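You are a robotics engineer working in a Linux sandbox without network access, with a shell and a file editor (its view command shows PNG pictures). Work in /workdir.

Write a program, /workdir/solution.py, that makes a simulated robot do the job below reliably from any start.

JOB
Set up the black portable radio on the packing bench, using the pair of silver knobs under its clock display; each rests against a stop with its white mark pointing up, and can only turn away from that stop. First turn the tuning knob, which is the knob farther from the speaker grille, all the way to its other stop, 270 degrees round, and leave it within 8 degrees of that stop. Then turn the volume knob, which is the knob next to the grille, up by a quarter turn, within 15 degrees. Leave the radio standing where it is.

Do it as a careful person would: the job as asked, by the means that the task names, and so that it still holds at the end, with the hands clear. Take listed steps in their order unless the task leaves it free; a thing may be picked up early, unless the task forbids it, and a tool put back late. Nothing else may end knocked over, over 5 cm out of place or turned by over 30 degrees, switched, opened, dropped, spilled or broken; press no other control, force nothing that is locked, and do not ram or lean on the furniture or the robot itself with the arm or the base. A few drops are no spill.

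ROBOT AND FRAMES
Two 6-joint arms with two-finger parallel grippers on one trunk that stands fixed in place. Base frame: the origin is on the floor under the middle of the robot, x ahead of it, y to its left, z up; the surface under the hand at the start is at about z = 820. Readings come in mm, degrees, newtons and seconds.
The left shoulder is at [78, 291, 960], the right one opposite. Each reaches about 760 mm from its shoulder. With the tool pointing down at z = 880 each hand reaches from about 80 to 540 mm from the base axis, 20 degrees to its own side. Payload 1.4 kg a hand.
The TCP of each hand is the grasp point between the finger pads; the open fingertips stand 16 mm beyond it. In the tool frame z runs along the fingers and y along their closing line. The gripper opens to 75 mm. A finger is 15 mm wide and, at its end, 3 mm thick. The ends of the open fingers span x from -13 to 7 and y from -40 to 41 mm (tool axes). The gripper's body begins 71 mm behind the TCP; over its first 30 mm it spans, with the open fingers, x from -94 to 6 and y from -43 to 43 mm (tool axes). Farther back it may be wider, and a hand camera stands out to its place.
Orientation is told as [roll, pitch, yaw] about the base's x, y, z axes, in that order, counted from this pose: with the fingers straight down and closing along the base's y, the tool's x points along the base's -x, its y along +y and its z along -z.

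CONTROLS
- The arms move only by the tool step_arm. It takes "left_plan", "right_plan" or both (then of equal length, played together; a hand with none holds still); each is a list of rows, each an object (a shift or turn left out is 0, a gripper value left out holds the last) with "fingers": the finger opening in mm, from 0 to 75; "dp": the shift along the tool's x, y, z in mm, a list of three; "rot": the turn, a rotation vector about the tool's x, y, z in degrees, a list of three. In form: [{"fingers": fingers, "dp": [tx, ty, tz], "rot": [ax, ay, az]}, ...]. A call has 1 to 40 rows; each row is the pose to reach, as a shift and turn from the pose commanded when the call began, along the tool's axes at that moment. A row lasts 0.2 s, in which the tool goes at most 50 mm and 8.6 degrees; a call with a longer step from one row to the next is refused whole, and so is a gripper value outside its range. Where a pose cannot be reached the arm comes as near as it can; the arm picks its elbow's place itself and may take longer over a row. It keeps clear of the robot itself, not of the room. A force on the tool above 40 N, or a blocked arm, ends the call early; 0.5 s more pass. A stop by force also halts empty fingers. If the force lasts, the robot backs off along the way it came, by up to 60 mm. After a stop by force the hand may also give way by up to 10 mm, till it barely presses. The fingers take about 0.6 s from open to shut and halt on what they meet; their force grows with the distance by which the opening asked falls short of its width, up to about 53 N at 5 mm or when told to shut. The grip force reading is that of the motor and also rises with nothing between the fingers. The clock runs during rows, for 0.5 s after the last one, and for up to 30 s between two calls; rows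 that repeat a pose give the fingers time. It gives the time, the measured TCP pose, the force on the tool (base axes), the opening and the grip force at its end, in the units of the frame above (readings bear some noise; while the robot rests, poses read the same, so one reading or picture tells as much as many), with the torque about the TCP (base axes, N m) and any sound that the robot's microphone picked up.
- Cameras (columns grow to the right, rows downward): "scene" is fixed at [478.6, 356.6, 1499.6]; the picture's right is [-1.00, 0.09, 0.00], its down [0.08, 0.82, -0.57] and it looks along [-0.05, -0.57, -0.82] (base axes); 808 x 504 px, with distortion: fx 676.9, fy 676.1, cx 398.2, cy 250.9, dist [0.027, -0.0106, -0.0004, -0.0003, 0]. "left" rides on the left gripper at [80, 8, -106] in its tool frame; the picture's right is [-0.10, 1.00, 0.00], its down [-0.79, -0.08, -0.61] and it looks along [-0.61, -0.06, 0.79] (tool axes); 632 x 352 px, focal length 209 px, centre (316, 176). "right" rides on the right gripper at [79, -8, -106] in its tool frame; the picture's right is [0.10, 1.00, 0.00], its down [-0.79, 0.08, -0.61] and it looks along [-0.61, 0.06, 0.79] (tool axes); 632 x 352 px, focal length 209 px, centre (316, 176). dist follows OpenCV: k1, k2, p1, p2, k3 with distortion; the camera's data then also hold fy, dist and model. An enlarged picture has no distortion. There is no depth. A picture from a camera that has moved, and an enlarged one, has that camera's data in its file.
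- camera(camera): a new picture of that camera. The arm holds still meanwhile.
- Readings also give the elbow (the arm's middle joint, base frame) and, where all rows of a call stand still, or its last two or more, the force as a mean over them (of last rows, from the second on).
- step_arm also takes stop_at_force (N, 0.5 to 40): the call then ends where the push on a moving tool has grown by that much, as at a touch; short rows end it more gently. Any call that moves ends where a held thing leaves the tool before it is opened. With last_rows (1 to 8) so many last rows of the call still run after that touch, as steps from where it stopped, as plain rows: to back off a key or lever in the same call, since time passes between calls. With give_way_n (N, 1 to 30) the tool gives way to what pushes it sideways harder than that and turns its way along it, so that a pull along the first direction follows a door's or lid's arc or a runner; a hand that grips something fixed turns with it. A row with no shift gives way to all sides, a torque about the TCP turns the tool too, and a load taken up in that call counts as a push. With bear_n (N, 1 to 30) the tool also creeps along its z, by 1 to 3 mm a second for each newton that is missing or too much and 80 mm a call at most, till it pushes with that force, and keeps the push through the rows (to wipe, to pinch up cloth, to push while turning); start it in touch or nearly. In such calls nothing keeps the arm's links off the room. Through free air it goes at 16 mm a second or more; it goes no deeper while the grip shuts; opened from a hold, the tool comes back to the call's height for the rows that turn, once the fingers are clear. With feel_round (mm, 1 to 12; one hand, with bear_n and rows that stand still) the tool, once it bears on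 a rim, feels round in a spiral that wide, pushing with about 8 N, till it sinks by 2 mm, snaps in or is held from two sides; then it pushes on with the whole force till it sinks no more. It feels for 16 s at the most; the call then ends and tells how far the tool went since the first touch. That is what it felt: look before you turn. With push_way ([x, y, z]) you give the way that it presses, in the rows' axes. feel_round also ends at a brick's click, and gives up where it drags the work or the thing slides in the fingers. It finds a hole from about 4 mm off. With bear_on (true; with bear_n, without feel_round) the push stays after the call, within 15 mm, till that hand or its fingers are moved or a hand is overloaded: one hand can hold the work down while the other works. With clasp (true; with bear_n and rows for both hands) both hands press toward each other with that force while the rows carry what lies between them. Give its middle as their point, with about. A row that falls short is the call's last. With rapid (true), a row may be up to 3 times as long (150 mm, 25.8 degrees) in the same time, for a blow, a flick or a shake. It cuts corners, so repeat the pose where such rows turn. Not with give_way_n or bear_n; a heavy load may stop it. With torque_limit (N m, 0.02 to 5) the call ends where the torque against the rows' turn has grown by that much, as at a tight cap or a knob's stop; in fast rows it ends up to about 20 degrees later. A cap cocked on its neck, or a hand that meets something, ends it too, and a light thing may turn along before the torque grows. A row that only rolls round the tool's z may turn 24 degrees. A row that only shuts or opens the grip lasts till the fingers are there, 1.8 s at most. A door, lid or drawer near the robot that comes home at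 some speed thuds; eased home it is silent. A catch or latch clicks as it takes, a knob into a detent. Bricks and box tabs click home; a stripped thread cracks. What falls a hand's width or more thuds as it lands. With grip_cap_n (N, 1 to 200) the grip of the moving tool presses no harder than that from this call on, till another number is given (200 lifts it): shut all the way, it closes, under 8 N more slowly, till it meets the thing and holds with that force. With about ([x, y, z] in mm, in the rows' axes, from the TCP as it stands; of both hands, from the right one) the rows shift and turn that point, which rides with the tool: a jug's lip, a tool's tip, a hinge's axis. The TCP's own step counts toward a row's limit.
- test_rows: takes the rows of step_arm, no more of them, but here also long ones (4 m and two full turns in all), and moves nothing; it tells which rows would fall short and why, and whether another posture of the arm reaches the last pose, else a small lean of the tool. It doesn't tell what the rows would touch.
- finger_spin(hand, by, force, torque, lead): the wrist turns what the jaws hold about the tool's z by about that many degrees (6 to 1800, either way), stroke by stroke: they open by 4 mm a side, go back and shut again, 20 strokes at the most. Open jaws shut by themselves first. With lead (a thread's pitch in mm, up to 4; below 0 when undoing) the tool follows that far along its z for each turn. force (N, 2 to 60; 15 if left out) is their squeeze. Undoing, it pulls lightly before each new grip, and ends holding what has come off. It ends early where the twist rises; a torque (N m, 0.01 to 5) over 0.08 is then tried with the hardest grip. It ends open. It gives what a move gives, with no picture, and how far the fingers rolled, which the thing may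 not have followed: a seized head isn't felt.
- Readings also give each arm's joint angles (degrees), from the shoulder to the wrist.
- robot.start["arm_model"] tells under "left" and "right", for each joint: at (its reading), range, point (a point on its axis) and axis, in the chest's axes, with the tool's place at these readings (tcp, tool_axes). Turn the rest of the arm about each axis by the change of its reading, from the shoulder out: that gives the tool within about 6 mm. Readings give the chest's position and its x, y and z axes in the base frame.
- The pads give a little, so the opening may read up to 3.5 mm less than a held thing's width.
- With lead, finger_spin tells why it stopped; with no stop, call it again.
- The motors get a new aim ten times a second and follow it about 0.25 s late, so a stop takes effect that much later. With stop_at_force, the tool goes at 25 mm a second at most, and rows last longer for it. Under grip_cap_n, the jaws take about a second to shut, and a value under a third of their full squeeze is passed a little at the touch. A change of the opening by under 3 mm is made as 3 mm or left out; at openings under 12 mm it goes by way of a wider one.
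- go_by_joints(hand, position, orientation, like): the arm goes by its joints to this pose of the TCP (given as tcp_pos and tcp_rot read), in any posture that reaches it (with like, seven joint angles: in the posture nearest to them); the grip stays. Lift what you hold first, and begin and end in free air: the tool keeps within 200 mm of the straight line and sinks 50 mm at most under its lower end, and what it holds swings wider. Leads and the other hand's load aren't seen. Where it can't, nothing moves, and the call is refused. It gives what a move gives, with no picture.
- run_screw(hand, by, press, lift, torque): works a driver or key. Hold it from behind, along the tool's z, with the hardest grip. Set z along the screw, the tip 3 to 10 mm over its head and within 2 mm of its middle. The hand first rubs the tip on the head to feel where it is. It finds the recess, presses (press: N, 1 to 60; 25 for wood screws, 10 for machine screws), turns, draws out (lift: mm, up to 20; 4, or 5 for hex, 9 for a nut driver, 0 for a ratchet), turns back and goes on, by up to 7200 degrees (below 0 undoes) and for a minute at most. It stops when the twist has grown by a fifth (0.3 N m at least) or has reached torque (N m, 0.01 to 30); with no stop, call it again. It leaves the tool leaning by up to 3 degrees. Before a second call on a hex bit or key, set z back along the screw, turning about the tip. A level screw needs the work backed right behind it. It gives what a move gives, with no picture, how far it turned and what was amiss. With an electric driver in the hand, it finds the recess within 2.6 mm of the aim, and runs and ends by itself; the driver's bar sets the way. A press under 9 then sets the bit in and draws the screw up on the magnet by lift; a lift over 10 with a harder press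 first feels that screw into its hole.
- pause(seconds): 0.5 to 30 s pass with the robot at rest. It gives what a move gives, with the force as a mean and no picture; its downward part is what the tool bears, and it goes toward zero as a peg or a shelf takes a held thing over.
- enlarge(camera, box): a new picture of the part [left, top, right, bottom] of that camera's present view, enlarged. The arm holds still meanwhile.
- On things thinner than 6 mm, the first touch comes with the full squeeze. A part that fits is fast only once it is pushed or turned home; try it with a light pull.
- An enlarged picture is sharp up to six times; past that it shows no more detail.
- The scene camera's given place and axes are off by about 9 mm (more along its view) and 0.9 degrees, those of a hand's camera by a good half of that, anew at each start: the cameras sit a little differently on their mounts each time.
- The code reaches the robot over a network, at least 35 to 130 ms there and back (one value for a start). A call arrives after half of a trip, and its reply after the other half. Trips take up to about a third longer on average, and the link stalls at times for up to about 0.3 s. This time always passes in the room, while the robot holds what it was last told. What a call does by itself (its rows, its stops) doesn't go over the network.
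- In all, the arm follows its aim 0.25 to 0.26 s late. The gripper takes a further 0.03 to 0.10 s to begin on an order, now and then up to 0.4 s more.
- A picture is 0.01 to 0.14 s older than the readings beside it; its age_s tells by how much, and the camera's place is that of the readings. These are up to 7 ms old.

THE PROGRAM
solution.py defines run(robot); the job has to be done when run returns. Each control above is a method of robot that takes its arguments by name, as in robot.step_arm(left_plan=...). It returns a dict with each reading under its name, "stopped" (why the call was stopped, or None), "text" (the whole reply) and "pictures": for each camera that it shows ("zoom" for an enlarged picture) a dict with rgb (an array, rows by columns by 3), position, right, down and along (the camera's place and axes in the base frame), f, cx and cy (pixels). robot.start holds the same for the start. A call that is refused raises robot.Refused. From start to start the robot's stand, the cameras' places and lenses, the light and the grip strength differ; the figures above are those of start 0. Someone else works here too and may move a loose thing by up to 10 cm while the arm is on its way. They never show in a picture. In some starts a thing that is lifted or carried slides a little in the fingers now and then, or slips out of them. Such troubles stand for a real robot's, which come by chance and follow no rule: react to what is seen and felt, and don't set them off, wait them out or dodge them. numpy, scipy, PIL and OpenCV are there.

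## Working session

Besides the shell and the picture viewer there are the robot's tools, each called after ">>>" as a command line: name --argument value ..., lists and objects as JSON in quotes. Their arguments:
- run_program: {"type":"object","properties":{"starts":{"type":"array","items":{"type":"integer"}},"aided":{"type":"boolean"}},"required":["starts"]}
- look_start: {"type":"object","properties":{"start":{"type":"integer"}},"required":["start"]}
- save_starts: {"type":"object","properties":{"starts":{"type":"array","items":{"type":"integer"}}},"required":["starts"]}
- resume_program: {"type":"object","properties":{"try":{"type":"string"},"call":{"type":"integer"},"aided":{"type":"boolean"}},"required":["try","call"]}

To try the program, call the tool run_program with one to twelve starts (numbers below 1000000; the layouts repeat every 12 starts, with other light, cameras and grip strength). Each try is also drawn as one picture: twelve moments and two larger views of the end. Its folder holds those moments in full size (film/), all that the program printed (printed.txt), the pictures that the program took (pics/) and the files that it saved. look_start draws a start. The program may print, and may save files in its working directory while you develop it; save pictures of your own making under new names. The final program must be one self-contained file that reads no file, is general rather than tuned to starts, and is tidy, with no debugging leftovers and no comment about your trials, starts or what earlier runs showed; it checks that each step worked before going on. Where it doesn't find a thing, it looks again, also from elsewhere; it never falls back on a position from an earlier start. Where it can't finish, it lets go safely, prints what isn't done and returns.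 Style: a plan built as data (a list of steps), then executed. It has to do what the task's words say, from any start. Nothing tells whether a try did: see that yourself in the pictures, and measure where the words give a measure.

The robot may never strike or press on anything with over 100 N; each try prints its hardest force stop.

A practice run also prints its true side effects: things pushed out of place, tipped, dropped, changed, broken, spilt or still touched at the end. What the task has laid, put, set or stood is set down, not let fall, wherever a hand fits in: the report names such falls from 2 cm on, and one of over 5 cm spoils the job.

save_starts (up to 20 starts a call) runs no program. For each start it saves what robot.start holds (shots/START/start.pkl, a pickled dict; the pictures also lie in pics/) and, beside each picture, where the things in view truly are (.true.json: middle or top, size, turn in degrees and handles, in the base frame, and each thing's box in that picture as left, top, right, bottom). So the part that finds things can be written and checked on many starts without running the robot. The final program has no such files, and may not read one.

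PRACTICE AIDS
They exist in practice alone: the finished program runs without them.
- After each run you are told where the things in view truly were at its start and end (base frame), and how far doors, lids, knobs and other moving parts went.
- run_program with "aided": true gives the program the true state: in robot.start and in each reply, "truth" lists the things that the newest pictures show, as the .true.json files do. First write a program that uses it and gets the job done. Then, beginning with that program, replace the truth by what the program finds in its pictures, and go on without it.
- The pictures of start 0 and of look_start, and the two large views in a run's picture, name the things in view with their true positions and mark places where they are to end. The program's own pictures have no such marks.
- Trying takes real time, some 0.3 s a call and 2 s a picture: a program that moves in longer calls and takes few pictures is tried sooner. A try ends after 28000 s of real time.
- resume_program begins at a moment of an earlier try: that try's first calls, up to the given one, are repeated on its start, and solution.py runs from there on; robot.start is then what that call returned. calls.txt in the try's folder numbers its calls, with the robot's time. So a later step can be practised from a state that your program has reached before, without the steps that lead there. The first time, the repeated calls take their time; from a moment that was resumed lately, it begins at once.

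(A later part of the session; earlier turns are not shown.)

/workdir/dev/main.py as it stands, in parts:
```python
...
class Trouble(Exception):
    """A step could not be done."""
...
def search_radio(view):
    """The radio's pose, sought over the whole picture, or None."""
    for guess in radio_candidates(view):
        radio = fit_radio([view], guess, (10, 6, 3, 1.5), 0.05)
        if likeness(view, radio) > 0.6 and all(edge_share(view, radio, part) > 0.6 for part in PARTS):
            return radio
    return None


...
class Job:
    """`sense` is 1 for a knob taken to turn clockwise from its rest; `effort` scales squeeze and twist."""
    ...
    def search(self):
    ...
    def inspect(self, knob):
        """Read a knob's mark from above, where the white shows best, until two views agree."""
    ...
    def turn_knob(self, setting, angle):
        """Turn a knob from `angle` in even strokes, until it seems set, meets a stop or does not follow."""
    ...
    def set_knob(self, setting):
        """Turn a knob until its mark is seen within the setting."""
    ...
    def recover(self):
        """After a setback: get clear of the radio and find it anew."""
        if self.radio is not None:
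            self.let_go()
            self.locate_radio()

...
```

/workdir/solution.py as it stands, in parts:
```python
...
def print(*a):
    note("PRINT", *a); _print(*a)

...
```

```bash
cd /workdir; sed -i 's/all(edge_share(view, radio, part) > 0.6 for part in PARTS)/all(edge_share(view, radio, part) > 0.7 for part in PARTS)/' dev/main.py; sed -n '1,60p' dev/main.py; echo ...; sed -n '/^def edge_share/,/^def read_mark/p' dev/main.py; sed -n '/^class Job/,$p' dev/main.py; awk 'length>120' dev/main.py; python3 -m pyflakes dev/main.py
```

```text
"""Set the radio's tuning and volume knobs.

The hand camera finds the radio's front and steers the fingertips onto a knob. The knobs sit low over the bench, so
the hand leans down on them and swings round the knob's axis, stroke by stroke, until the white mark stands right.

Lengths are in mm and angles in degrees. The radio's frame has its origin on the case behind the tuning knob, x into
the case, y toward the grille and z up, so a positive roll about x is clockwise as seen from the front.
"""
import itertools
from collections import namedtuple

import cv2
import numpy as np
from scipy.ndimage import gaussian_filter1d, map_coordinates
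from scipy.optimize import least_squares
from scipy.spatial.transform import Rotation

# The radio's front. Rectangles are (y from, y to, z from, z to).
KNOB_Y = {"volume": 46.8, "tuning": 0.0}
KNOB_RADIUS, KNOB_RIM, KNOB_FACE = 13.15, 14.5, 17.4
MARK_SPAN, MARK_WIDTH = (6.0, 10.5), 2.1
GRILLE = (79.0, 211.0, -27.5, 81.4)
CLOCK = (0.0, 47.0, 52.0, 66.0)
PARTS = (*KNOB_Y, "grille")

# The hand, in its tool frame. A finger's y is counted outward from its pad.
TOOL_DOWN = np.diag([-1.0, 1.0, -1.0])
FINGERTIP = (6.0, 1.5, 16.0)
LEADING_CORNER = np.array([-2.0, 0.0, 16.0])
FINGER_HULL = [(7.5, -1, 17), (7.5, 3.5, 17), (-3, -1, 17), (-45, -1, -25), (7.5, 26, -42), (7.5, -1, -60), (-90, -1, -60)]
PALM_HULL = [(x, y, z) for x in (10, -94) for y in (-70, 70) for z in (-52, -100)]

# How a knob is worked. A gap is the room between the fingertips and the case.
LEAN = 28.0
GRIP_GAP, ENTRY_GAP, CLEAR_GAP, FAR_GAP = 6.5, 25.0, 37.0, 65.0
WIDE_OPEN, AROUND_KNOB = 75.0, 41.0
SQUEEZE = 15.0
TWIST_LIMIT = 0.3
LOST_MOTION = 1.5
TRIM_LIMIT = np.array([7.0, 10.0, 12.0])
ATTEMPTS = 4
# The fingers widen upward, so the hand rolls mostly away from the neighbouring knob.
ROLL_RANGE = {"tuning": (-10.0, 48.0), "volume": (-38.0, 10.0)}

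# Places of the TCP in the base frame, with y counted toward the hand's own side. A search pose also has a yaw.
PARKED, READY = (290, 330, 1010), (250, 80, 1010)
SEARCH_POSES = [((255, 20, 990), 0), ((255, 110, 990), 0), ((255, -40, 990), -20), ((245, 60, 960), 20)]
LEFT_HAND_FROM = 45.0

# Places of the TCP in a knob's frame, each with a lean: to see the fingertips against the bench, and to read a mark.
CALIBRATION_POSES = [((-138, 20, 55), 88), ((-152, -50, 50), 84), ((-130, -140, 50), 88), ((-138, 100, 45), 90)]
INSPECTION_POSES = [((-105, 0, 62), 48), ((-90, -15, 40), 40), ((-100, 20, 80), 55), ((-110, -25, 70), 50)]

# A knob is turned toward `aim` and is set once its mark reads from `least` to `most`, all counted from its rest.
Setting = namedtuple("Setting", "knob aim least most")
Step = namedtuple("Step", "name action arguments")


class Trouble(Exception):
    """A step could not be done."""
...
def edge_share(view, radio, part):
    """How much of a part's outline is found where the pose puts it, or 0 where too little of it is in sight."""
    slack = 1.0 if part == "grille" else 2.0
    found = Edges(view, radio, slack + 0.6)
    millimetres = np.abs(found.misses(radio)) * np.linalg.norm(radio.at - view.camera.at) / view.focal
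    sought = np.sum(found.sought == part)
    return np.sum((found.parts == part) & (millimetres < slack)) / sought if sought >= 16 else 0.0


def likeness(view, radio):
    """The correlation of the template with the part of the front that is in sight."""
    points, template = front_template(2.0)
    points[template > 1.05, 0] = -KNOB_RIM
    pixels = view.project(radio.apply(points))
    seen = view.shows(pixels)
    if seen.sum() < 200 or np.ptp(template[seen]) == 0:
        return 0.0
    return np.corrcoef(template[seen], np.log(view.sample(pixels)[seen] + 10))[0, 1]


def search_radio(view):
    """The radio's pose, sought over the whole picture, or None."""
    for guess in radio_candidates(view):
        radio = fit_radio([view], guess, (10, 6, 3, 1.5), 0.05)
        if likeness(view, radio) > 0.6 and all(edge_share(view, radio, part) > 0.7 for part in PARTS):
            return radio
    return None


def track_radio(view, last, knob):
    """The radio's pose, sought at and then round its last one, or None."""
    def guesses():
        yield last
        shifts = itertools.product((-15, 0, 15), range(-20, 21, 4), range(-20, 21, 4))
        yield from sorted((last * Pose(shift) for shift in shifts), key=lambda pose: -likeness(view, pose))[:4]

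    for guess in guesses():
        radio = fit_radio([view], guess, (9, 5, 3, 1.5), 1.0)
        shares = {part: edge_share(view, radio, part) for part in PARTS}
        if shares.pop(knob) > 0.75 and max(shares.values()) > 0.75 and likeness(view, radio) > 0.35:
            return radio
    return None


def read_mark(view, frame):
class Job:
    """`sense` is 1 for a knob taken to turn clockwise from its rest; `effort` scales squeeze and twist."""

    def __init__(self, robot):
        self.hands = {side: Hand(robot, side) for side in ("left", "right")}
        self.hand = self.hands["right"]
        self.radio = None
        self.sense = dict.fromkeys(KNOB_Y, 1)
        self.effort = 1.0

    def frame(self, knob):
        return self.radio * Pose([0, KNOB_Y[knob], 0])

    def use_hand(self, side):
        """Park the other hand out of the way and make this one ready."""
        idle = self.hands["left" if side == "right" else "right"]
        idle.move(idle.on_own_side(PARKED), fingers=WIDE_OPEN)
        self.hand = self.hands[side]
        self.hand.move(self.hand.on_own_side(READY), fingers=WIDE_OPEN)

    def search(self):
        hand = self.hand
        for place, yaw in SEARCH_POSES:
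            hand.follow([hand.on_own_side(place, leaning(22, yaw * hand.outward))], WIDE_OPEN)
            radio = search_radio(hand.look())
            if radio is not None:
                self.radio = radio
                return
        raise Trouble("the radio was not found")

    def calibrate_camera(self):
        """Find where the camera sits on the hand, from where it sees the fingertips."""
        hand = self.hand
        for place, lean in CALIBRATION_POSES:
            hand.follow([self.radio * Pose(place, leaning(lean))], WIDE_OPEN)
            between_tips = hand.pose.apply([FINGERTIP[0], 0, FINGERTIP[2]])
            shift = camera_shift(hand.look_closely(hand.look(), between_tips, 80))
            if shift is not None:
                hand.camera_shift, hand.calibrated = shift, True
                return
        raise Trouble("the fingertips were not seen")

    def locate_radio(self):
        """Find the radio with the hand that reaches it best."""
        self.search()
        side = "left" if self.radio.at[1] > LEFT_HAND_FROM else "right"
        if side != self.hand.side:
            self.use_hand(side)
            self.search()
        if not self.hand.calibrated:
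            self.calibrate_camera()
            self.search()

    def observe(self, knob):
        """Look again and update the radio's pose; returns how far the mark is from the knob's rest, or None."""
        wide = self.hand.look()
        radio = track_radio(wide, self.radio, knob)
        if radio is None:
            raise Trouble("the radio is not where it was last seen")
        close = self.hand.look_closely(wide, radio.apply([-KNOB_RIM, KNOB_Y[knob], 0]), 48)
        self.radio = fit_radio([wide, close], radio, (2, 1), 2.0)
        mark = read_mark(close, self.frame(knob))
        return None if mark is None else (mark * self.sense[knob] + 45) % 360 - 45

    def inspect(self, knob):
        """Read a knob's mark from above, where the white shows best, until two views agree."""
        angles = []
        for place, lean in INSPECTION_POSES:
            self.hand.move(self.frame(knob) * Pose(place, leaning(lean)), fingers=WIDE_OPEN)
            angle = self.observe(knob)
            if angle is None:
                continue
            for other in angles:
                if abs(angle - other) < 5:
                    return (angle + other) / 2
            angles.append(angle)
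        raise Trouble(f"the {knob} knob's mark could not be read")

    def arc(self, knob, start, end, gap):
        """Poses round the knob's axis, from one roll to another."""
        rolls = np.linspace(start, end, int(abs(end - start) / 5.5) + 2)[1:]
        return [hand_at_knob(self.frame(knob), roll, gap) for roll in rolls]

    def line_up(self, knob, roll, gap):
        """Stand in front of a knob and look, until the look no longer shifts it much."""
        for _ in range(4):
            before = self.frame(knob)
            self.hand.move(hand_at_knob(before, roll, gap), fingers=AROUND_KNOB, mm=20.0)
            self.observe(knob)
            if np.linalg.norm(self.frame(knob).at - before.at) < 6:
                return
        raise Trouble("the radio does not stand still")

    def let_go(self, gap=FAR_GAP):
        """Where the fingertips are nearer to the case than `gap`, open them and draw straight back."""
        hand = self.hand
        way = gap + self.radio.local(hand.pose.apply(LEADING_CORNER))[0]
        if way > 0:
            if hand.opening < AROUND_KNOB - 5:
                hand.set_fingers(AROUND_KNOB)
            hand.move(hand.aim.shifted(-hand.trim - way * self.radio.axes[:, 0]), mm=10.0)

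    def swing_back(self, knob, start, end):
        """From a look at the end roll, swing to the start roll; returns the path that turns the knob between them.

        The arm's readings err differently at each roll, so the knob seems to drift. The path follows that drift.
        """
        middle = (start + end) / 2
        places = [self.frame(knob).at]
        for before, roll in ((end, middle), (middle, start)):
            self.hand.move(*self.arc(knob, before, roll, CLEAR_GAP))
            self.observe(knob)
            places.append(self.frame(knob).at)
        drifts = np.array(places) - places[-1]
        if np.linalg.norm(drifts[0]) > 30 or np.linalg.norm(drifts[1] - drifts[0] / 2) > 7:
            raise Trouble("the radio has moved")
        curve = np.polyfit([1, 0.5, 0], drifts, 2)
        path = self.arc(knob, start, end, GRIP_GAP)
        return [pose.shifted(np.polyval(curve, (row + 1) / len(path))) for row, pose in enumerate(path)]

    def stroke(self, knob, start, end):
        """Grip at the start roll, roll to the end and let go; returns the angle rolled and whether it was stopped."""
        hand = self.hand
        path = self.swing_back(knob, start, end)
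        hand.settle(hand_at_knob(self.frame(knob), start, ENTRY_GAP), 2.5, along=[1])
        hand.settle(hand_at_knob(self.frame(knob), start, GRIP_GAP), 2.0)
        hand.set_fingers(0, grip_cap_n=SQUEEZE * self.effort)
        if abs(hand.opening - 2 * KNOB_RADIUS) > 5:
            raise Trouble(f"the {knob} knob is not between the fingers")
        gripped = hand.pose
        stopped = hand.follow(path, degrees=3.0, torque_limit=TWIST_LIMIT * self.effort)
        rolled = Rotation.from_matrix(hand.pose.axes @ gripped.axes.T).as_rotvec(degrees=True) @ self.radio.axes[:, 0]
        self.let_go(CLEAR_GAP)
        return abs(rolled), stopped

    def turn_knob(self, setting, angle):
        """Turn a knob from `angle` in even strokes, until it seems set, meets a stop or does not follow."""
        knob = setting.knob
        low, high = ROLL_RANGE[knob]
        longest = high - low - LOST_MOTION
        onward = np.sign(setting.aim - angle)
        clockwise = onward * self.sense[knob]
        end = high if clockwise > 0 else low
        for gap in (FAR_GAP, CLEAR_GAP):
            self.line_up(knob, end, gap)
        while (setting.aim - angle) * onward > 0 and not setting.least <= angle <= setting.most:
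            left = abs(setting.aim - angle)
            size = min(left / np.ceil(left / (longest + 3)), longest)
            rolled, stopped = self.stroke(knob, end - clockwise * (size + LOST_MOTION), end)
            seen = self.observe(knob)
            gained = rolled if seen is None else (seen - angle) * onward
            if stopped or gained < size / 2:
                break
            angle += onward * gained
        self.let_go()

    def set_knob(self, setting):
        """Turn a knob until its mark is seen within the setting."""
        angle = self.inspect(setting.knob)
        for rounds_left in range(6, -1, -1):
            if setting.least <= angle <= setting.most:
                print(f"The {setting.knob} knob stands at {angle:.0f} degrees.")
                return
            if rounds_left:
                self.turn_knob(setting, angle)
                before, angle = angle, self.inspect(setting.knob)
                if abs(angle - before) < 3:
                    self.effort = min(self.effort + 0.2, 1.8)
                    if abs(angle) < 6:
                        self.sense[setting.knob] *= -1
        raise Trouble(f"the {setting.knob} knob stays at {angle:.0f} degrees")

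    def recover(self):
        """After a setback: get clear of the radio and find it anew."""
        if self.radio is not None:
            self.let_go()
            self.locate_radio()

    def withdraw(self):
        if self.radio is not None:
            self.let_go()
        self.hand.move(self.hand.on_own_side(READY, leaning(60)), fingers=WIDE_OPEN)


PLAN = [
    Step("make room for the working hand", Job.use_hand, ["right"]),
    Step("find the radio", Job.locate_radio, []),
    Step("turn the tuning knob to its other stop", Job.set_knob, [Setting("tuning", 280, 267, 290)]),
    Step("turn the volume knob up a quarter turn", Job.set_knob, [Setting("volume", 90, 84, 96)]),
    Step("check that the tuning knob is still set", Job.set_knob, [Setting("tuning", 280, 264, 290)]),
    Step("check that the volume knob is still set", Job.set_knob, [Setting("volume", 90, 80, 100)]),
]
LAST_STEP = Step("take the hand clear", Job.withdraw, [])


def carry_out(job, step, setbacks):
    """Try a step a few times; tells whether it worked."""
    for attempt in range(ATTEMPTS):
        try:
            if attempt:
                job.recover()
            step.action(job, *step.arguments)
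            return True
        except setbacks as setback:
            print(f"Could not {step.name}: {setback}.")
    return False


def run(robot):
    job, setbacks = Job(robot), (Trouble, robot.Refused)
    undone = list(PLAN)
    while undone and carry_out(job, undone[0], setbacks):
        undone.pop(0)
    if not carry_out(job, LAST_STEP, setbacks):
        undone.append(LAST_STEP)
    print("Not done: " + "; ".join(step.name for step in undone) + "." if undone else "The radio is set up.")
FINGER_HULL = [(7.5, -1, 17), (7.5, 3.5, 17), (-3, -1, 17), (-45, -1, -25), (7.5, 26, -42), (7.5, -1, -60), (-90, -1, -60)]
python3.13: No module named pyflakes
```

```bash
cd /workdir; python3 - <<'E'
s=open('dev/main.py').read()
def rep(a,b):
    global s
    assert s.count(a)==1,a
    s=s.replace(a,b)
rep('from collections import namedtuple\n','from typing import Callable, NamedTuple\n')
rep("# The radio's front. Rectangles are (y from, y to, z from, z to).","# The radio's front. A knob's rim and face are told by how far they stand out; rectangles are (y0, y1, z0, z1).")
rep('(7.5, 26, -42), (7.5, -1, -60), (-90, -1, -60)]','(7.5, 26, -42), (7.5, -1, -60),\n               (-90, -1, -60)]')
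rep('''SQUEEZE = 15.0
TWIST_LIMIT = 0.3
LOST_MOTION = 1.5
TRIM_LIMIT = np.array([7.0, 10.0, 12.0])
ATTEMPTS = 4
''','''SQUEEZE_N, TWIST_LIMIT_NM = 15.0, 0.3
LOST_MOTION = 1.5
TRIM_LIMIT = np.array([7.0, 10.0, 12.0])
''')
rep('SQUEEZE * self.effort','SQUEEZE_N * self.effort'); rep('TWIST_LIMIT * self.effort','TWIST_LIMIT_NM * self.effort')
rep('''# A knob is turned toward `aim` and is set once its mark reads from `least` to `most`, all counted from its rest.
Setting = namedtuple("Setting", "knob aim least most")
Step = namedtuple("Step", "name action arguments")
''','''ATTEMPTS = 4


class Setting(NamedTuple):
    """A knob is turned toward `aim` and is set once its mark reads from `least` to `most`, counted from its rest."""
    knob: str
    aim: float
    least: float
    most: float

    def holds(self, angle):
        return self.least <= angle <= self.most


class Step(NamedTuple):
    name: str
    action: Callable
    arguments: tuple = ()
''')
rep('and not setting.least <= angle <= setting.most:','and not setting.holds(angle):')
a=s.index('    def set_knob('); b=s.index('    def recover(')
s=s[:a]+'''    def set_knob(self, setting):
        """Turn a knob until its mark is seen within the setting. If it will not leave its rest, try the other way."""
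        angle = self.inspect(setting.knob)
        for _ in range(6):
            if setting.holds(angle):
                break
            self.turn_knob(setting, angle)
            before, angle = angle, self.inspect(setting.knob)
            if abs(angle - before) < 3:
                self.effort = min(self.effort + 0.2, 1.8)
                if abs(angle) < 6:
                    self.sense[setting.knob] *= -1
        if not setting.holds(angle):
            raise Trouble(f"the {setting.knob} knob stays at {angle:.0f} degrees")
        print(f"The {setting.knob} knob stands at {angle:.0f} degrees.")

'''+s[b:]
a=s.index('PLAN = [')
s=s[:a]+'''# The tuning knob is aimed a little past its stop; the twist limit keeps the hand from forcing it there.
PLAN = [
    Step("make room for the working hand", Job.use_hand, ("right",)),
    Step("find the radio", Job.locate_radio),
    Step("turn the tuning knob to its other stop", Job.set_knob, (Setting("tuning", 280, 267, 290),)),
    Step("turn the volume knob up a quarter turn", Job.set_knob, (Setting("volume", 90, 84, 96),)),
    Step("check that the tuning knob is still set", Job.set_knob, (Setting("tuning", 280, 264, 290),)),
    Step("check that the volume knob is still set", Job.set_knob, (Setting("volume", 90, 80, 100),)),
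    Step("take the hand clear", Job.withdraw),
]


def carry_out(job, step, setbacks):
    """Try a step a few times; tells whether it worked."""
    for attempt in range(ATTEMPTS):
        try:
            if attempt:
                job.recover()
            step.action(job, *step.arguments)
            return True
        except setbacks as setback:
            print(f"Could not {step.name}: {setback}.")
    return False


def run(robot):
    job, setbacks = Job(robot), (Trouble, robot.Refused)
    *work, withdrawal = PLAN
    while work and carry_out(job, work[0], setbacks):
        work.pop(0)
    undone = work if carry_out(job, withdrawal, setbacks) else work + [withdrawal]
    if undone:
        print("Not done: " + "; ".join(step.name for step in undone) + ".")
    else:
        print("The radio is set up.")
'''
rep('''    def search(self):
''','''    def search(self):
        """Look for the radio from one pose after another."""
''')
open('dev/main.py','w').write(s)
E
cp dev/main.py solution.py; python3 -c "import solution"; awk 'length>120' solution.py; grep -n "note(\|open(\|truth" solution.py; wc -l solution.py
```

```text
645 solution.py
```

>>> run_program --starts '[1000,2001,30002,40003,500004,61005,7206,80307,940008,10509,611010,127011]'

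```text
start 1000: the program ran to its end; ended at 186 s after 163 calls; force stops 0; side effects: none; picture: runs/012_start1000/film.png
truly, at the start (base frame, mm): radio tuning knob middle [451.0, 1.0, 876.0], turned to 0.0 degrees (shut 0.0, open 270.0); radio volume knob middle [451.0, 48.0, 876.0], turned to 0.0 degrees (shut 0.0, open 270.0); radio middle [502.0, 100.0, 916.0], turned -90.0 degrees; tagging gun middle [472.0, -370.0, 835.0], turned -70.0 degrees; tagging gun trigger middle [430.0, -366.0, 835.0], slid to -0.0 (shut 0.0, open 14.0); belt buckle middle [670.0, 100.0, 824.0], turned -69.0 degrees; belt buckle middle [670.0, 40.0, 824.0], turned -62.0 degrees; belt buckle middle [670.0, -20.0, 824.0], turned -55.0 degrees
truly, at the end (base frame, mm): radio tuning knob middle [451.0, 1.0, 876.0], turned to 270.0 degrees (shut 0.0, open 270.0); radio volume knob middle [451.0, 48.0, 876.0], turned to 90.7 degrees (shut 0.0, open 270.0); radio middle [502.0, 100.0, 916.0], turned -90.0 degrees; tagging gun middle [472.0, -370.0, 835.0], turned -70.0 degrees; tagging gun trigger middle [430.0, -366.0, 835.0], slid to -0.0 (shut 0.0, open 14.0); belt pack middle [670.0, 360.0, 831.0], turned -85.0 degrees
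truly, parts that move: radio tuning knob turns from 0 (shut) to 270 (open) degrees: 0 at the start, 0 to 270 on the way, 270 at the end; radio volume knob turns from 0 (shut) to 270 (open) degrees: 0 at the start, 0 to 90.7 on the way, 90.7 at the end; tagging gun trigger slides from 0 (shut) to 14 (open) mm: -0 at the start, -0 to -0 on the way, -0 at the end
The tuning knob stands at 270 degrees.
The volume knob stands at 91 degrees.
The tuning knob stands at 270 degrees.
The volume knob stands at 91 degrees.
The radio is set up.

start 2001: the program ran to its end; ended at 198 s after 168 calls; force stops 0; side effects: none; picture: runs/012_start2001/film.png
truly, at the start (base frame, mm): radio tuning knob middle [401.0, -49.0, 876.0], turned to 0.0 degrees (shut 0.0, open 270.0); radio volume knob middle [401.0, -2.0, 876.0], turned to 0.0 degrees (shut 0.0, open 270.0); radio middle [452.0, 50.0, 916.0], turned -90.0 degrees; tagging gun middle [423.0, -420.0, 835.0], turned -70.0 degrees; tagging gun trigger middle [381.0, -416.0, 835.0], slid to -0.0 (shut 0.0, open 14.0); belt buckle middle [620.0, -70.0, 824.0], turned -55.0 degrees; belt buckle middle [620.0, -10.0, 824.0], turned -62.0 degrees; belt buckle middle [620.0, 50.0, 824.0], turned -69.0 degrees; belt buckle middle [680.0, -70.0, 824.0], turned -76.0 degrees; belt buckle middle [680.0, -10.0, 824.0], turned -83.0 degrees
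truly, at the end (base frame, mm): radio tuning knob middle [401.0, -49.0, 876.0], turned to 270.0 degrees (shut 0.0, open 270.0); radio volume knob middle [401.0, -2.0, 876.0], turned to 90.6 degrees (shut 0.0, open 270.0); radio middle [452.0, 50.0, 916.0], turned -90.0 degrees; belt pack middle [620.0, 310.0, 831.0], turned -85.0 degrees; tagging gun middle [423.0, -420.0, 835.0], turned -70.0 degrees; tagging gun trigger middle [381.0, -416.0, 835.0], slid to -0.0 (shut 0.0, open 14.0); belt pack middle [620.0, 490.0, 831.0], turned -94.0 degrees; belt buckle middle [620.0, -70.0, 824.0], turned -55.0 degrees; belt buckle middle [620.0, -10.0, 824.0], turned -62.0 degrees; belt buckle middle [620.0, 50.0, 824.0], turned -69.0 degrees
truly, parts that move: radio tuning knob turns from 0 (shut) to 270 (open) degrees: 0 at the start, 0 to 270 on the way, 270 at the end; radio volume knob turns from 0 (shut) to 270 (open) degrees: 0 at the start, 0 to 90.6 on the way, 90.6 at the end; tagging gun trigger slides from 0 (shut) to 14 (open) mm: -0 at the start, -0 to -0 on the way, -0 at the end
The tuning knob stands at 270 degrees.
The volume knob stands at 91 degrees.
The tuning knob stands at 270 degrees.
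The volume knob stands at 91 degrees.
The radio is set up.

start 30002: the program ran to its end; ended at 183 s after 161 calls; force stops 0; side effects: none; picture: runs/012_start30002/film.png
truly, at the start (base frame, mm): radio tuning knob middle [501.0, -49.0, 876.0], turned to 0.0 degrees (shut 0.0, open 270.0); radio volume knob middle [501.0, -2.0, 876.0], turned to 0.0 degrees (shut 0.0, open 270.0); radio middle [552.0, 50.0, 916.0], turned -90.0 degrees; tagging gun middle [523.0, -420.0, 835.0], turned -70.0 degrees; tagging gun trigger middle [481.0, -416.0, 835.0], slid to -0.0 (shut 0.0, open 14.0); belt buckle middle [720.0, 50.0, 824.0], turned -69.0 degrees; belt buckle middle [720.0, -70.0, 824.0], turned -55.0 degrees
truly, at the end (base frame, mm): radio tuning knob middle [500.0, -48.0, 876.0], turned to 269.9 degrees (shut 0.0, open 270.0); radio volume knob middle [501.0, -1.0, 876.0], turned to 89.9 degrees (shut 0.0, open 270.0); radio middle [552.0, 51.0, 916.0], turned -90.0 degrees; tagging gun middle [523.0, -420.0, 835.0], turned -70.0 degrees; tagging gun trigger middle [481.0, -416.0, 835.0], slid to -0.0 (shut 0.0, open 14.0)
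truly, parts that move: radio tuning knob turns from 0 (shut) to 270 (open) degrees: 0 at the start, 0 to 269.9 on the way, 269.9 at the end; radio volume knob turns from 0 (shut) to 270 (open) degrees: 0 at the start, 0 to 89.9 on the way, 89.9 at the end; tagging gun trigger slides from 0 (shut) to 14 (open) mm: -0 at the start, -0 to -0 on the way, -0 at the end
The tuning knob stands at 270 degrees.
The volume knob stands at 91 degrees.
The tuning knob stands at 270 degrees.
The volume knob stands at 91 degrees.
The radio is set up.

start 40003: the program ran to its end; ended at 193 s after 174 calls; force stops 0; side effects: none; picture: runs/012_start40003/film.png
truly, at the start (base frame, mm): radio tuning knob middle [451.0, -49.0, 876.0], turned to 0.0 degrees (shut 0.0, open 270.0); radio volume knob middle [451.0, -2.0, 876.0], turned to 0.0 degrees (shut 0.0, open 270.0); radio middle [502.0, 50.0, 916.0], turned -90.0 degrees; tagging gun middle [472.0, -420.0, 835.0], turned -70.0 degrees; tagging gun trigger middle [430.0, -416.0, 835.0], slid to -0.0 (shut 0.0, open 14.0); belt buckle middle [670.0, -70.0, 824.0], turned -55.0 degrees; belt buckle middle [670.0, -10.0, 824.0], turned -62.0 degrees; belt buckle middle [670.0, 50.0, 824.0], turned -69.0 degrees
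truly, at the end (base frame, mm): radio tuning knob middle [450.0, -48.0, 876.0], turned to 270.0 degrees (shut 0.0, open 270.0); radio volume knob middle [450.0, -1.0, 876.0], turned to 90.4 degrees (shut 0.0, open 270.0); radio middle [502.0, 50.0, 916.0], turned -90.0 degrees; tagging gun middle [472.0, -420.0, 835.0], turned -70.0 degrees; tagging gun trigger middle [430.0, -416.0, 835.0], slid to -0.0 (shut 0.0, open 14.0); belt pack middle [670.0, 310.0, 831.0], turned -85.0 degrees
truly, parts that move: radio tuning knob turns from 0 (shut) to 270 (open) degrees: 0 at the start, 0 to 270 on the way, 270 at the end; radio volume knob turns from 0 (shut) to 270 (open) degrees: 0 at the start, 0 to 90.4 on the way, 90.4 at the end; tagging gun trigger slides from 0 (shut) to 14 (open) mm: -0 at the start, -0 to -0 on the way, -0 at the end
The tuning knob stands at 270 degrees.
The volume knob stands at 91 degrees.
The tuning knob stands at 270 degrees.
The volume knob stands at 91 degrees.
The radio is set up.

start 500004: the program ran to its end; ended at 204 s after 177 calls; force stops 0; side effects: none; picture: runs/012_start500004/film.png
truly, at the start (base frame, mm): radio tuning knob middle [451.0, 1.0, 876.0], turned to 0.0 degrees (shut 0.0, open 270.0); radio volume knob middle [451.0, 48.0, 876.0], turned to 0.0 degrees (shut 0.0, open 270.0); radio middle [502.0, 100.0, 916.0], turned -90.0 degrees; tagging gun middle [472.0, -370.0, 835.0], turned -70.0 degrees; tagging gun trigger middle [430.0, -366.0, 835.0], slid to -0.0 (shut 0.0, open 14.0); belt buckle middle [670.0, -20.0, 824.0], turned -55.0 degrees; belt buckle middle [670.0, 100.0, 824.0], turned -69.0 degrees; belt buckle middle [670.0, 40.0, 824.0], turned -62.0 degrees
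truly, at the end (base frame, mm): radio tuning knob middle [451.0, 2.0, 876.0], turned to 270.0 degrees (shut 0.0, open 270.0); radio volume knob middle [451.0, 48.0, 876.0], turned to 90.2 degrees (shut 0.0, open 270.0); radio middle [502.0, 100.0, 916.0], turned -90.0 degrees; tagging gun middle [472.0, -370.0, 835.0], turned -70.0 degrees; tagging gun trigger middle [430.0, -366.0, 835.0], slid to -0.0 (shut 0.0, open 14.0); belt pack middle [670.0, 360.0, 831.0], turned -85.0 degrees
truly, parts that move: radio tuning knob turns from 0 (shut) to 270 (open) degrees: 0 at the start, 0 to 270 on the way, 270 at the end; radio volume knob turns from 0 (shut) to 270 (open) degrees: 0 at the start, 0 to 90.2 on the way, 90.2 at the end; tagging gun trigger slides from 0 (shut) to 14 (open) mm: -0 at the start, -0 to -0 on the way, -0 at the end
The tuning knob stands at 270 degrees.
The volume knob stands at 91 degrees.
The tuning knob stands at 270 degrees.
The volume knob stands at 91 degrees.
The radio is set up.

start 61005: the program ran to its end; ended at 186 s after 168 calls; force stops 0; side effects: none; picture: runs/012_start61005/film.png
truly, at the start (base frame, mm): radio tuning knob middle [401.0, -49.0, 876.0], turned to 0.0 degrees (shut 0.0, open 270.0); radio volume knob middle [401.0, -2.0, 876.0], turned to 0.0 degrees (shut 0.0, open 270.0); radio middle [452.0, 50.0, 916.0], turned -90.0 degrees; tagging gun middle [422.0, -420.0, 835.0], turned -70.0 degrees; tagging gun trigger middle [380.0, -416.0, 835.0], slid to -0.0 (shut 0.0, open 14.0); belt buckle middle [620.0, -70.0, 824.0], turned -55.0 degrees; belt buckle middle [620.0, -10.0, 824.0], turned -62.0 degrees; belt buckle middle [620.0, 50.0, 824.0], turned -69.0 degrees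; belt buckle middle [680.0, -70.0, 824.0], turned -76.0 degrees
truly, at the end (base frame, mm): radio tuning knob middle [401.0, -49.0, 876.0], turned to 269.8 degrees (shut 0.0, open 270.0); radio volume knob middle [401.0, -2.0, 876.0], turned to 89.9 degrees (shut 0.0, open 270.0); radio middle [452.0, 50.0, 916.0], turned -90.0 degrees; belt pack middle [620.0, 310.0, 831.0], turned -85.0 degrees; tagging gun middle [422.0, -420.0, 835.0], turned -70.0 degrees; tagging gun trigger middle [380.0, -416.0, 835.0], slid to -0.0 (shut 0.0, open 14.0); belt pack middle [620.0, 490.0, 831.0], turned -94.0 degrees; belt buckle middle [620.0, -70.0, 824.0], turned -55.0 degrees; belt buckle middle [620.0, -10.0, 824.0], turned -62.0 degrees; belt buckle middle [620.0, 50.0, 824.0], turned -69.0 degrees
truly, parts that move: radio tuning knob turns from 0 (shut) to 270 (open) degrees: 0 at the start, 0 to 269.8 on the way, 269.8 at the end; radio volume knob turns from 0 (shut) to 270 (open) degrees: 0 at the start, 0 to 89.9 on the way, 89.9 at the end; tagging gun trigger slides from 0 (shut) to 14 (open) mm: -0 at the start, -0 to -0 on the way, -0 at the end
The tuning knob stands at 270 degrees.
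The volume knob stands at 90 degrees.
The tuning knob stands at 270 degrees.
The volume knob stands at 90 degrees.
The radio is set up.

start 7206: the program ran to its end; ended at 177 s after 163 calls; force stops 0; side effects: none; picture: runs/012_start7206/film.png
truly, at the start (base frame, mm): radio tuning knob middle [501.0, -49.0, 876.0], turned to 0.0 degrees (shut 0.0, open 270.0); radio volume knob middle [501.0, -2.0, 876.0], turned to 0.0 degrees (shut 0.0, open 270.0); radio middle [552.0, 50.0, 916.0], turned -90.0 degrees; tagging gun middle [522.0, -420.0, 835.0], turned -70.0 degrees; tagging gun trigger middle [480.0, -416.0, 835.0], slid to -0.0 (shut 0.0, open 14.0); belt buckle middle [720.0, 50.0, 824.0], turned -69.0 degrees
truly, at the end (base frame, mm): radio tuning knob middle [501.0, -48.0, 876.0], turned to 269.9 degrees (shut 0.0, open 270.0); radio volume knob middle [501.0, -2.0, 876.0], turned to 90.1 degrees (shut 0.0, open 270.0); radio middle [552.0, 50.0, 916.0], turned -90.0 degrees; tagging gun middle [522.0, -420.0, 835.0], turned -70.0 degrees
truly, parts that move: radio tuning knob turns from 0 (shut) to 270 (open) degrees: 0 at the start, 0 to 269.9 on the way, 269.9 at the end; radio volume knob turns from 0 (shut) to 270 (open) degrees: 0 at the start, 0 to 90.1 on the way, 90.1 at the end; tagging gun trigger slides from 0 (shut) to 14 (open) mm: -0 at the start, -0 to -0 on the way, -0 at the end
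The tuning knob stands at 270 degrees.
The volume knob stands at 91 degrees.
The tuning knob stands at 270 degrees.
The volume knob stands at 91 degrees.
The radio is set up.

start 80307: the program ran to its end; ended at 201 s after 165 calls; force stops 0; side effects: none; picture: runs/012_start80307/film.png
truly, at the start (base frame, mm): radio tuning knob middle [451.0, -49.0, 876.0], turned to 0.0 degrees (shut 0.0, open 270.0); radio volume knob middle [451.0, -2.0, 876.0], turned to 0.0 degrees (shut 0.0, open 270.0); radio middle [502.0, 50.0, 916.0], turned -90.0 degrees; tagging gun middle [473.0, -420.0, 835.0], turned -70.0 degrees; tagging gun trigger middle [431.0, -416.0, 835.0], slid to -0.0 (shut 0.0, open 14.0); belt buckle middle [670.0, 50.0, 824.0], turned -69.0 degrees; belt buckle middle [670.0, -70.0, 824.0], turned -55.0 degrees; belt buckle middle [670.0, -10.0, 824.0], turned -62.0 degrees; belt pack middle [670.0, 310.0, 831.0], turned -85.0 degrees
truly, at the end (base frame, mm): radio tuning knob middle [451.0, -48.0, 876.0], turned to 269.9 degrees (shut 0.0, open 270.0); radio volume knob middle [451.0, -2.0, 876.0], turned to 89.8 degrees (shut 0.0, open 270.0); radio middle [502.0, 51.0, 916.0], turned -90.0 degrees; tagging gun middle [473.0, -420.0, 835.0], turned -70.0 degrees; tagging gun trigger middle [431.0, -416.0, 835.0], slid to -0.0 (shut 0.0, open 14.0); belt pack middle [670.0, 310.0, 831.0], turned -85.0 degrees; belt pack middle [670.0, 490.0, 831.0], turned -94.0 degrees; belt buckle middle [670.0, -70.0, 824.0], turned -55.0 degrees
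truly, parts that move: radio tuning knob turns from 0 (shut) to 270 (open) degrees: 0 at the start, 0 to 269.9 on the way, 269.9 at the end; radio volume knob turns from 0 (shut) to 270 (open) degrees: 0 at the start, 0 to 89.8 on the way, 89.8 at the end; tagging gun trigger slides from 0 (shut) to 14 (open) mm: -0 at the start, -0 to -0 on the way, -0 at the end
The tuning knob stands at 269 degrees.
The volume knob stands at 90 degrees.
The tuning knob stands at 270 degrees.
The volume knob stands at 90 degrees.
The radio is set up.

start 940008: the program ran to its end; ended at 241 s after 233 calls; force stops 0; side effects: none; picture: runs/012_start940008/film.png
truly, at the start (base frame, mm): radio tuning knob middle [451.0, 1.0, 876.0], turned to 0.0 degrees (shut 0.0, open 270.0); radio volume knob middle [451.0, 48.0, 876.0], turned to 0.0 degrees (shut 0.0, open 270.0); radio middle [502.0, 100.0, 916.0], turned -90.0 degrees; tagging gun middle [472.0, -370.0, 835.0], turned -70.0 degrees; tagging gun trigger middle [430.0, -366.0, 835.0], slid to -0.0 (shut 0.0, open 14.0); belt buckle middle [670.0, 100.0, 824.0], turned -69.0 degrees; belt buckle middle [670.0, 40.0, 824.0], turned -62.0 degrees; belt buckle middle [670.0, -20.0, 824.0], turned -55.0 degrees
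truly, at the end (base frame, mm): radio tuning knob middle [450.0, 1.0, 876.0], turned to 270.0 degrees (shut 0.0, open 270.0); radio volume knob middle [450.0, 48.0, 876.0], turned to 0.0 degrees (shut 0.0, open 270.0); radio middle [501.0, 100.0, 916.0], turned -90.0 degrees; tagging gun middle [472.0, -370.0, 835.0], turned -70.0 degrees; tagging gun trigger middle [430.0, -366.0, 835.0], slid to -0.0 (shut 0.0, open 14.0); belt pack middle [670.0, 360.0, 831.0], turned -85.0 degrees
truly, parts that move: radio tuning knob turns from 0 (shut) to 270 (open) degrees: 0 at the start, 0 to 270 on the way, 270 at the end; radio volume knob turns from 0 (shut) to 270 (open) degrees: 0 at the start, 0 to 0 on the way, 0 at the end; tagging gun trigger slides from 0 (shut) to 14 (open) mm: -0 at the start, -0 to -0 on the way, -0 at the end
Could not turn the tuning knob to its other stop: the right hand stays 5 mm off its place at the knob.
Could not turn the tuning knob to its other stop: the right hand stays 5 mm off its place at the knob.
The tuning knob stands at 270 degrees.
Could not turn the volume knob up a quarter turn: the radio is not where it was last seen.
Could not turn the volume knob up a quarter turn: the radio is not where it was last seen.
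Could not turn the volume knob up a quarter turn: the radio is not where it was last seen.
Could not turn the volume knob up a quarter turn: the radio is not where it was last seen.
Not done: turn the volume knob up a quarter turn; check that the tuning knob is still set; check that the volume knob is still set.

start 10509: the program ran to its end; ended at 195 s after 168 calls; force stops 0; side effects: none; picture: runs/012_start10509/film.png
truly, at the start (base frame, mm): radio tuning knob middle [401.0, -49.0, 876.0], turned to 0.0 degrees (shut 0.0, open 270.0); radio volume knob middle [401.0, -2.0, 876.0], turned to 0.0 degrees (shut 0.0, open 270.0); radio middle [452.0, 50.0, 916.0], turned -90.0 degrees; tagging gun middle [422.0, -420.0, 835.0], turned -70.0 degrees; tagging gun trigger middle [380.0, -416.0, 835.0], slid to -0.0 (shut 0.0, open 14.0); belt buckle middle [620.0, 50.0, 824.0], turned -69.0 degrees; belt buckle middle [620.0, -10.0, 824.0], turned -62.0 degrees; belt buckle middle [620.0, -70.0, 824.0], turned -55.0 degrees; belt buckle middle [680.0, 50.0, 824.0], turned -90.0 degrees
truly, at the end (base frame, mm): radio tuning knob middle [401.0, -49.0, 876.0], turned to 270.0 degrees (shut 0.0, open 270.0); radio volume knob middle [401.0, -2.0, 876.0], turned to 89.7 degrees (shut 0.0, open 270.0); radio middle [452.0, 50.0, 916.0], turned -90.0 degrees; belt pack middle [620.0, 310.0, 831.0], turned -85.0 degrees; tagging gun middle [422.0, -420.0, 835.0], turned -70.0 degrees; tagging gun trigger middle [380.0, -416.0, 835.0], slid to -0.0 (shut 0.0, open 14.0); belt pack middle [620.0, 490.0, 831.0], turned -94.0 degrees; belt buckle middle [620.0, -70.0, 824.0], turned -55.0 degrees; belt buckle middle [620.0, -10.0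, 824.0], turned -62.0 degrees; belt buckle middle [620.0, 50.0, 824.0], turned -69.0 degrees
truly, parts that move: radio tuning knob turns from 0 (shut) to 270 (open) degrees: 0 at the start, 0 to 270 on the way, 270 at the end; radio volume knob turns from 0 (shut) to 270 (open) degrees: 0 at the start, 0 to 89.7 on the way, 89.7 at the end; tagging gun trigger slides from 0 (shut) to 14 (open) mm: -0 at the start, -0 to -0 on the way, -0 at the end
The tuning knob stands at 270 degrees.
The volume knob stands at 90 degrees.
The tuning knob stands at 270 degrees.
The volume knob stands at 90 degrees.
The radio is set up.

start 611010: the program ran to its end; ended at 187 s after 169 calls; force stops 0; side effects: none; picture: runs/012_start611010/film.png
truly, at the start (base frame, mm): radio tuning knob middle [501.0, -49.0, 876.0], turned to 0.0 degrees (shut 0.0, open 270.0); radio volume knob middle [501.0, -2.0, 876.0], turned to 0.0 degrees (shut 0.0, open 270.0); radio middle [552.0, 50.0, 916.0], turned -90.0 degrees; tagging gun trigger middle [481.0, -416.0, 835.0], slid to -0.0 (shut 0.0, open 14.0); tagging gun middle [523.0, -420.0, 835.0], turned -70.0 degrees; belt buckle middle [720.0, 50.0, 824.0], turned -69.0 degrees
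truly, at the end (base frame, mm): radio tuning knob middle [501.0, -48.0, 876.0], turned to 270.0 degrees (shut 0.0, open 270.0); radio volume knob middle [501.0, -1.0, 876.0], turned to 90.2 degrees (shut 0.0, open 270.0); radio middle [552.0, 51.0, 916.0], turned -90.0 degrees; tagging gun middle [523.0, -420.0, 835.0], turned -70.0 degrees
truly, parts that move: radio tuning knob turns from 0 (shut) to 270 (open) degrees: 0 at the start, 0 to 270 on the way, 270 at the end; radio volume knob turns from 0 (shut) to 270 (open) degrees: 0 at the start, 0 to 90.2 on the way, 90.2 at the end; tagging gun trigger slides from 0 (shut) to 14 (open) mm: -0 at the start, -0 to -0 on the way, -0 at the end
The tuning knob stands at 270 degrees.
The volume knob stands at 90 degrees.
The tuning knob stands at 270 degrees.
The volume knob stands at 91 degrees.
The radio is set up.

start 127011: the program ran to its end; ended at 184 s after 168 calls; force stops 0; side effects: none; picture: runs/012_start127011/film.png
truly, at the start (base frame, mm): radio tuning knob middle [451.0, -49.0, 876.0], turned to 0.0 degrees (shut 0.0, open 270.0); radio volume knob middle [451.0, -2.0, 876.0], turned to 0.0 degrees (shut 0.0, open 270.0); radio middle [502.0, 50.0, 916.0], turned -90.0 degrees; tagging gun middle [473.0, -420.0, 835.0], turned -70.0 degrees; tagging gun trigger middle [431.0, -416.0, 835.0], slid to -0.0 (shut 0.0, open 14.0); belt buckle middle [670.0, 50.0, 824.0], turned -69.0 degrees; belt buckle middle [670.0, -70.0, 824.0], turned -55.0 degrees; belt buckle middle [670.0, -10.0, 824.0], turned -62.0 degrees; belt pack middle [670.0, 310.0, 831.0], turned -85.0 degrees
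truly, at the end (base frame, mm): radio tuning knob middle [451.0, -48.0, 876.0], turned to 269.8 degrees (shut 0.0, open 270.0); radio volume knob middle [451.0, -1.0, 876.0], turned to 90.3 degrees (shut 0.0, open 270.0); radio middle [502.0, 51.0, 916.0], turned -90.0 degrees; tagging gun middle [473.0, -420.0, 835.0], turned -70.0 degrees; tagging gun trigger middle [431.0, -416.0, 835.0], slid to -0.0 (shut 0.0, open 14.0); belt pack middle [670.0, 310.0, 831.0], turned -85.0 degrees; belt pack middle [670.0, 490.0, 831.0], turned -94.0 degrees; belt buckle middle [670.0, -70.0, 824.0], turned -55.0 degrees
truly, parts that move: radio tuning knob turns from 0 (shut) to 270 (open) degrees: 0 at the start, 0 to 269.8 on the way, 269.8 at the end; radio volume knob turns from 0 (shut) to 270 (open) degrees: 0 at the start, 0 to 91.1 on the way, 90.3 at the end; tagging gun trigger slides from 0 (shut) to 14 (open) mm: -0 at the start, -0 to -0 on the way, -0 at the end
The tuning knob stands at 269 degrees.
The volume knob stands at 90 degrees.
The tuning knob stands at 270 degrees.
The volume knob stands at 91 degrees.
The radio is set up.
```

```bash
cd /workdir; cp solution.py dev/final_v1.py; cat dev/main.py dev/wrap.py > solution.py
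```

```text
(no output)
```

>>> run_program --starts '[940008]' --aided true

```text
start 940008: the program ran to its end; ended at 233 s after 213 calls; force stops 0; side effects: none; picture: runs/013_start940008/film.png
truly, at the start (base frame, mm): radio tuning knob middle [451.0, 1.0, 876.0], turned to 0.0 degrees (shut 0.0, open 270.0); radio volume knob middle [451.0, 48.0, 876.0], turned to 0.0 degrees (shut 0.0, open 270.0); radio middle [502.0, 100.0, 916.0], turned -90.0 degrees; tagging gun middle [472.0, -370.0, 835.0], turned -70.0 degrees; tagging gun trigger middle [430.0, -366.0, 835.0], slid to -0.0 (shut 0.0, open 14.0); belt buckle middle [670.0, 100.0, 824.0], turned -69.0 degrees; belt buckle middle [670.0, 40.0, 824.0], turned -62.0 degrees; belt buckle middle [670.0, -20.0, 824.0], turned -55.0 degrees
truly, at the end (base frame, mm): radio tuning knob middle [449.0, 1.0, 876.0], turned to 270.0 degrees (shut 0.0, open 270.0); radio volume knob middle [449.0, 48.0, 876.0], turned to 89.4 degrees (shut 0.0, open 270.0); radio middle [501.0, 100.0, 916.0], turned -90.0 degrees; tagging gun middle [472.0, -370.0, 835.0], turned -70.0 degrees; tagging gun trigger middle [430.0, -366.0, 835.0], slid to -0.0 (shut 0.0, open 14.0); belt pack middle [670.0, 360.0, 831.0], turned -85.0 degrees
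truly, parts that move: radio tuning knob turns from 0 (shut) to 270 (open) degrees: 0 at the start, 0 to 270 on the way, 270 at the end; radio volume knob turns from 0 (shut) to 270 (open) degrees: 0 at the start, 0 to 93.6 on the way, 89.4 at the end; tagging gun trigger slides from 0 (shut) to 14 (open) mm: -0 at the start, -0 to -0 on the way, -0 at the end
The tuning knob stands at 270 degrees.
The volume knob stands at 90 degrees.
The tuning knob stands at 269 degrees.
The volume knob stands at 90 degrees.
The radio is set up.
```

```bash
cd /workdir; cp dev/final_v1.py solution.py; R=$(ls -d runs/013*); grep -E "shift|search|drift|PRINT|LOST" $R/notes.txt | cut -c1-120 | head -20; grep -B12 -m1 "PRINT Could not turn the tuning" $R/notes.txt | cut -c1-125; grep -B9 -m1 LOST $R/notes.txt | cut -c1-110
```

```text
search [469.1 -22.1 865.9]
shift [-5.1  0.6  1.5]
search [472.2 -21.2 869.8]
drift tuning -9.6 48.0 [-5.8  1.4 -6.3] [ -2.6   2.2 -12.4]
drift tuning -9.2 48.0 [-2.5  1.  -5.4] [ -1.2   4.2 -11. ]
drift tuning -9.0 48.0 [-6.3  1.3 -6.1] [ -4.9   3.7 -12.1]
drift tuning -9.1 48.0 [-1.9  1.2 -5.5] [ -0.6   4.1 -10.7]
drift tuning -9.4 48.0 [-5.3  1.4 -6.2] [ -4.1   3.8 -12. ]
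PRINT The tuning knob stands at 270 degrees.
drift volume -36.6 10.0 [-0.7 -1.5 -4.4] [  0.9  -3.1 -10.5]
drift volume -18.7 10.0 [-0.1 -0.3 -3.1] [ 0.6  0.3 -5.9]
drift volume -12.4 10.0 [ 0.2 -0.2 -1.9] [ 0.6  1.1 -5.2]
PRINT The volume knob stands at 90 degrees.
PRINT The tuning knob stands at 269 degrees.
PRINT The volume knob stands at 90 degrees.
PRINT The radio is set up.
```

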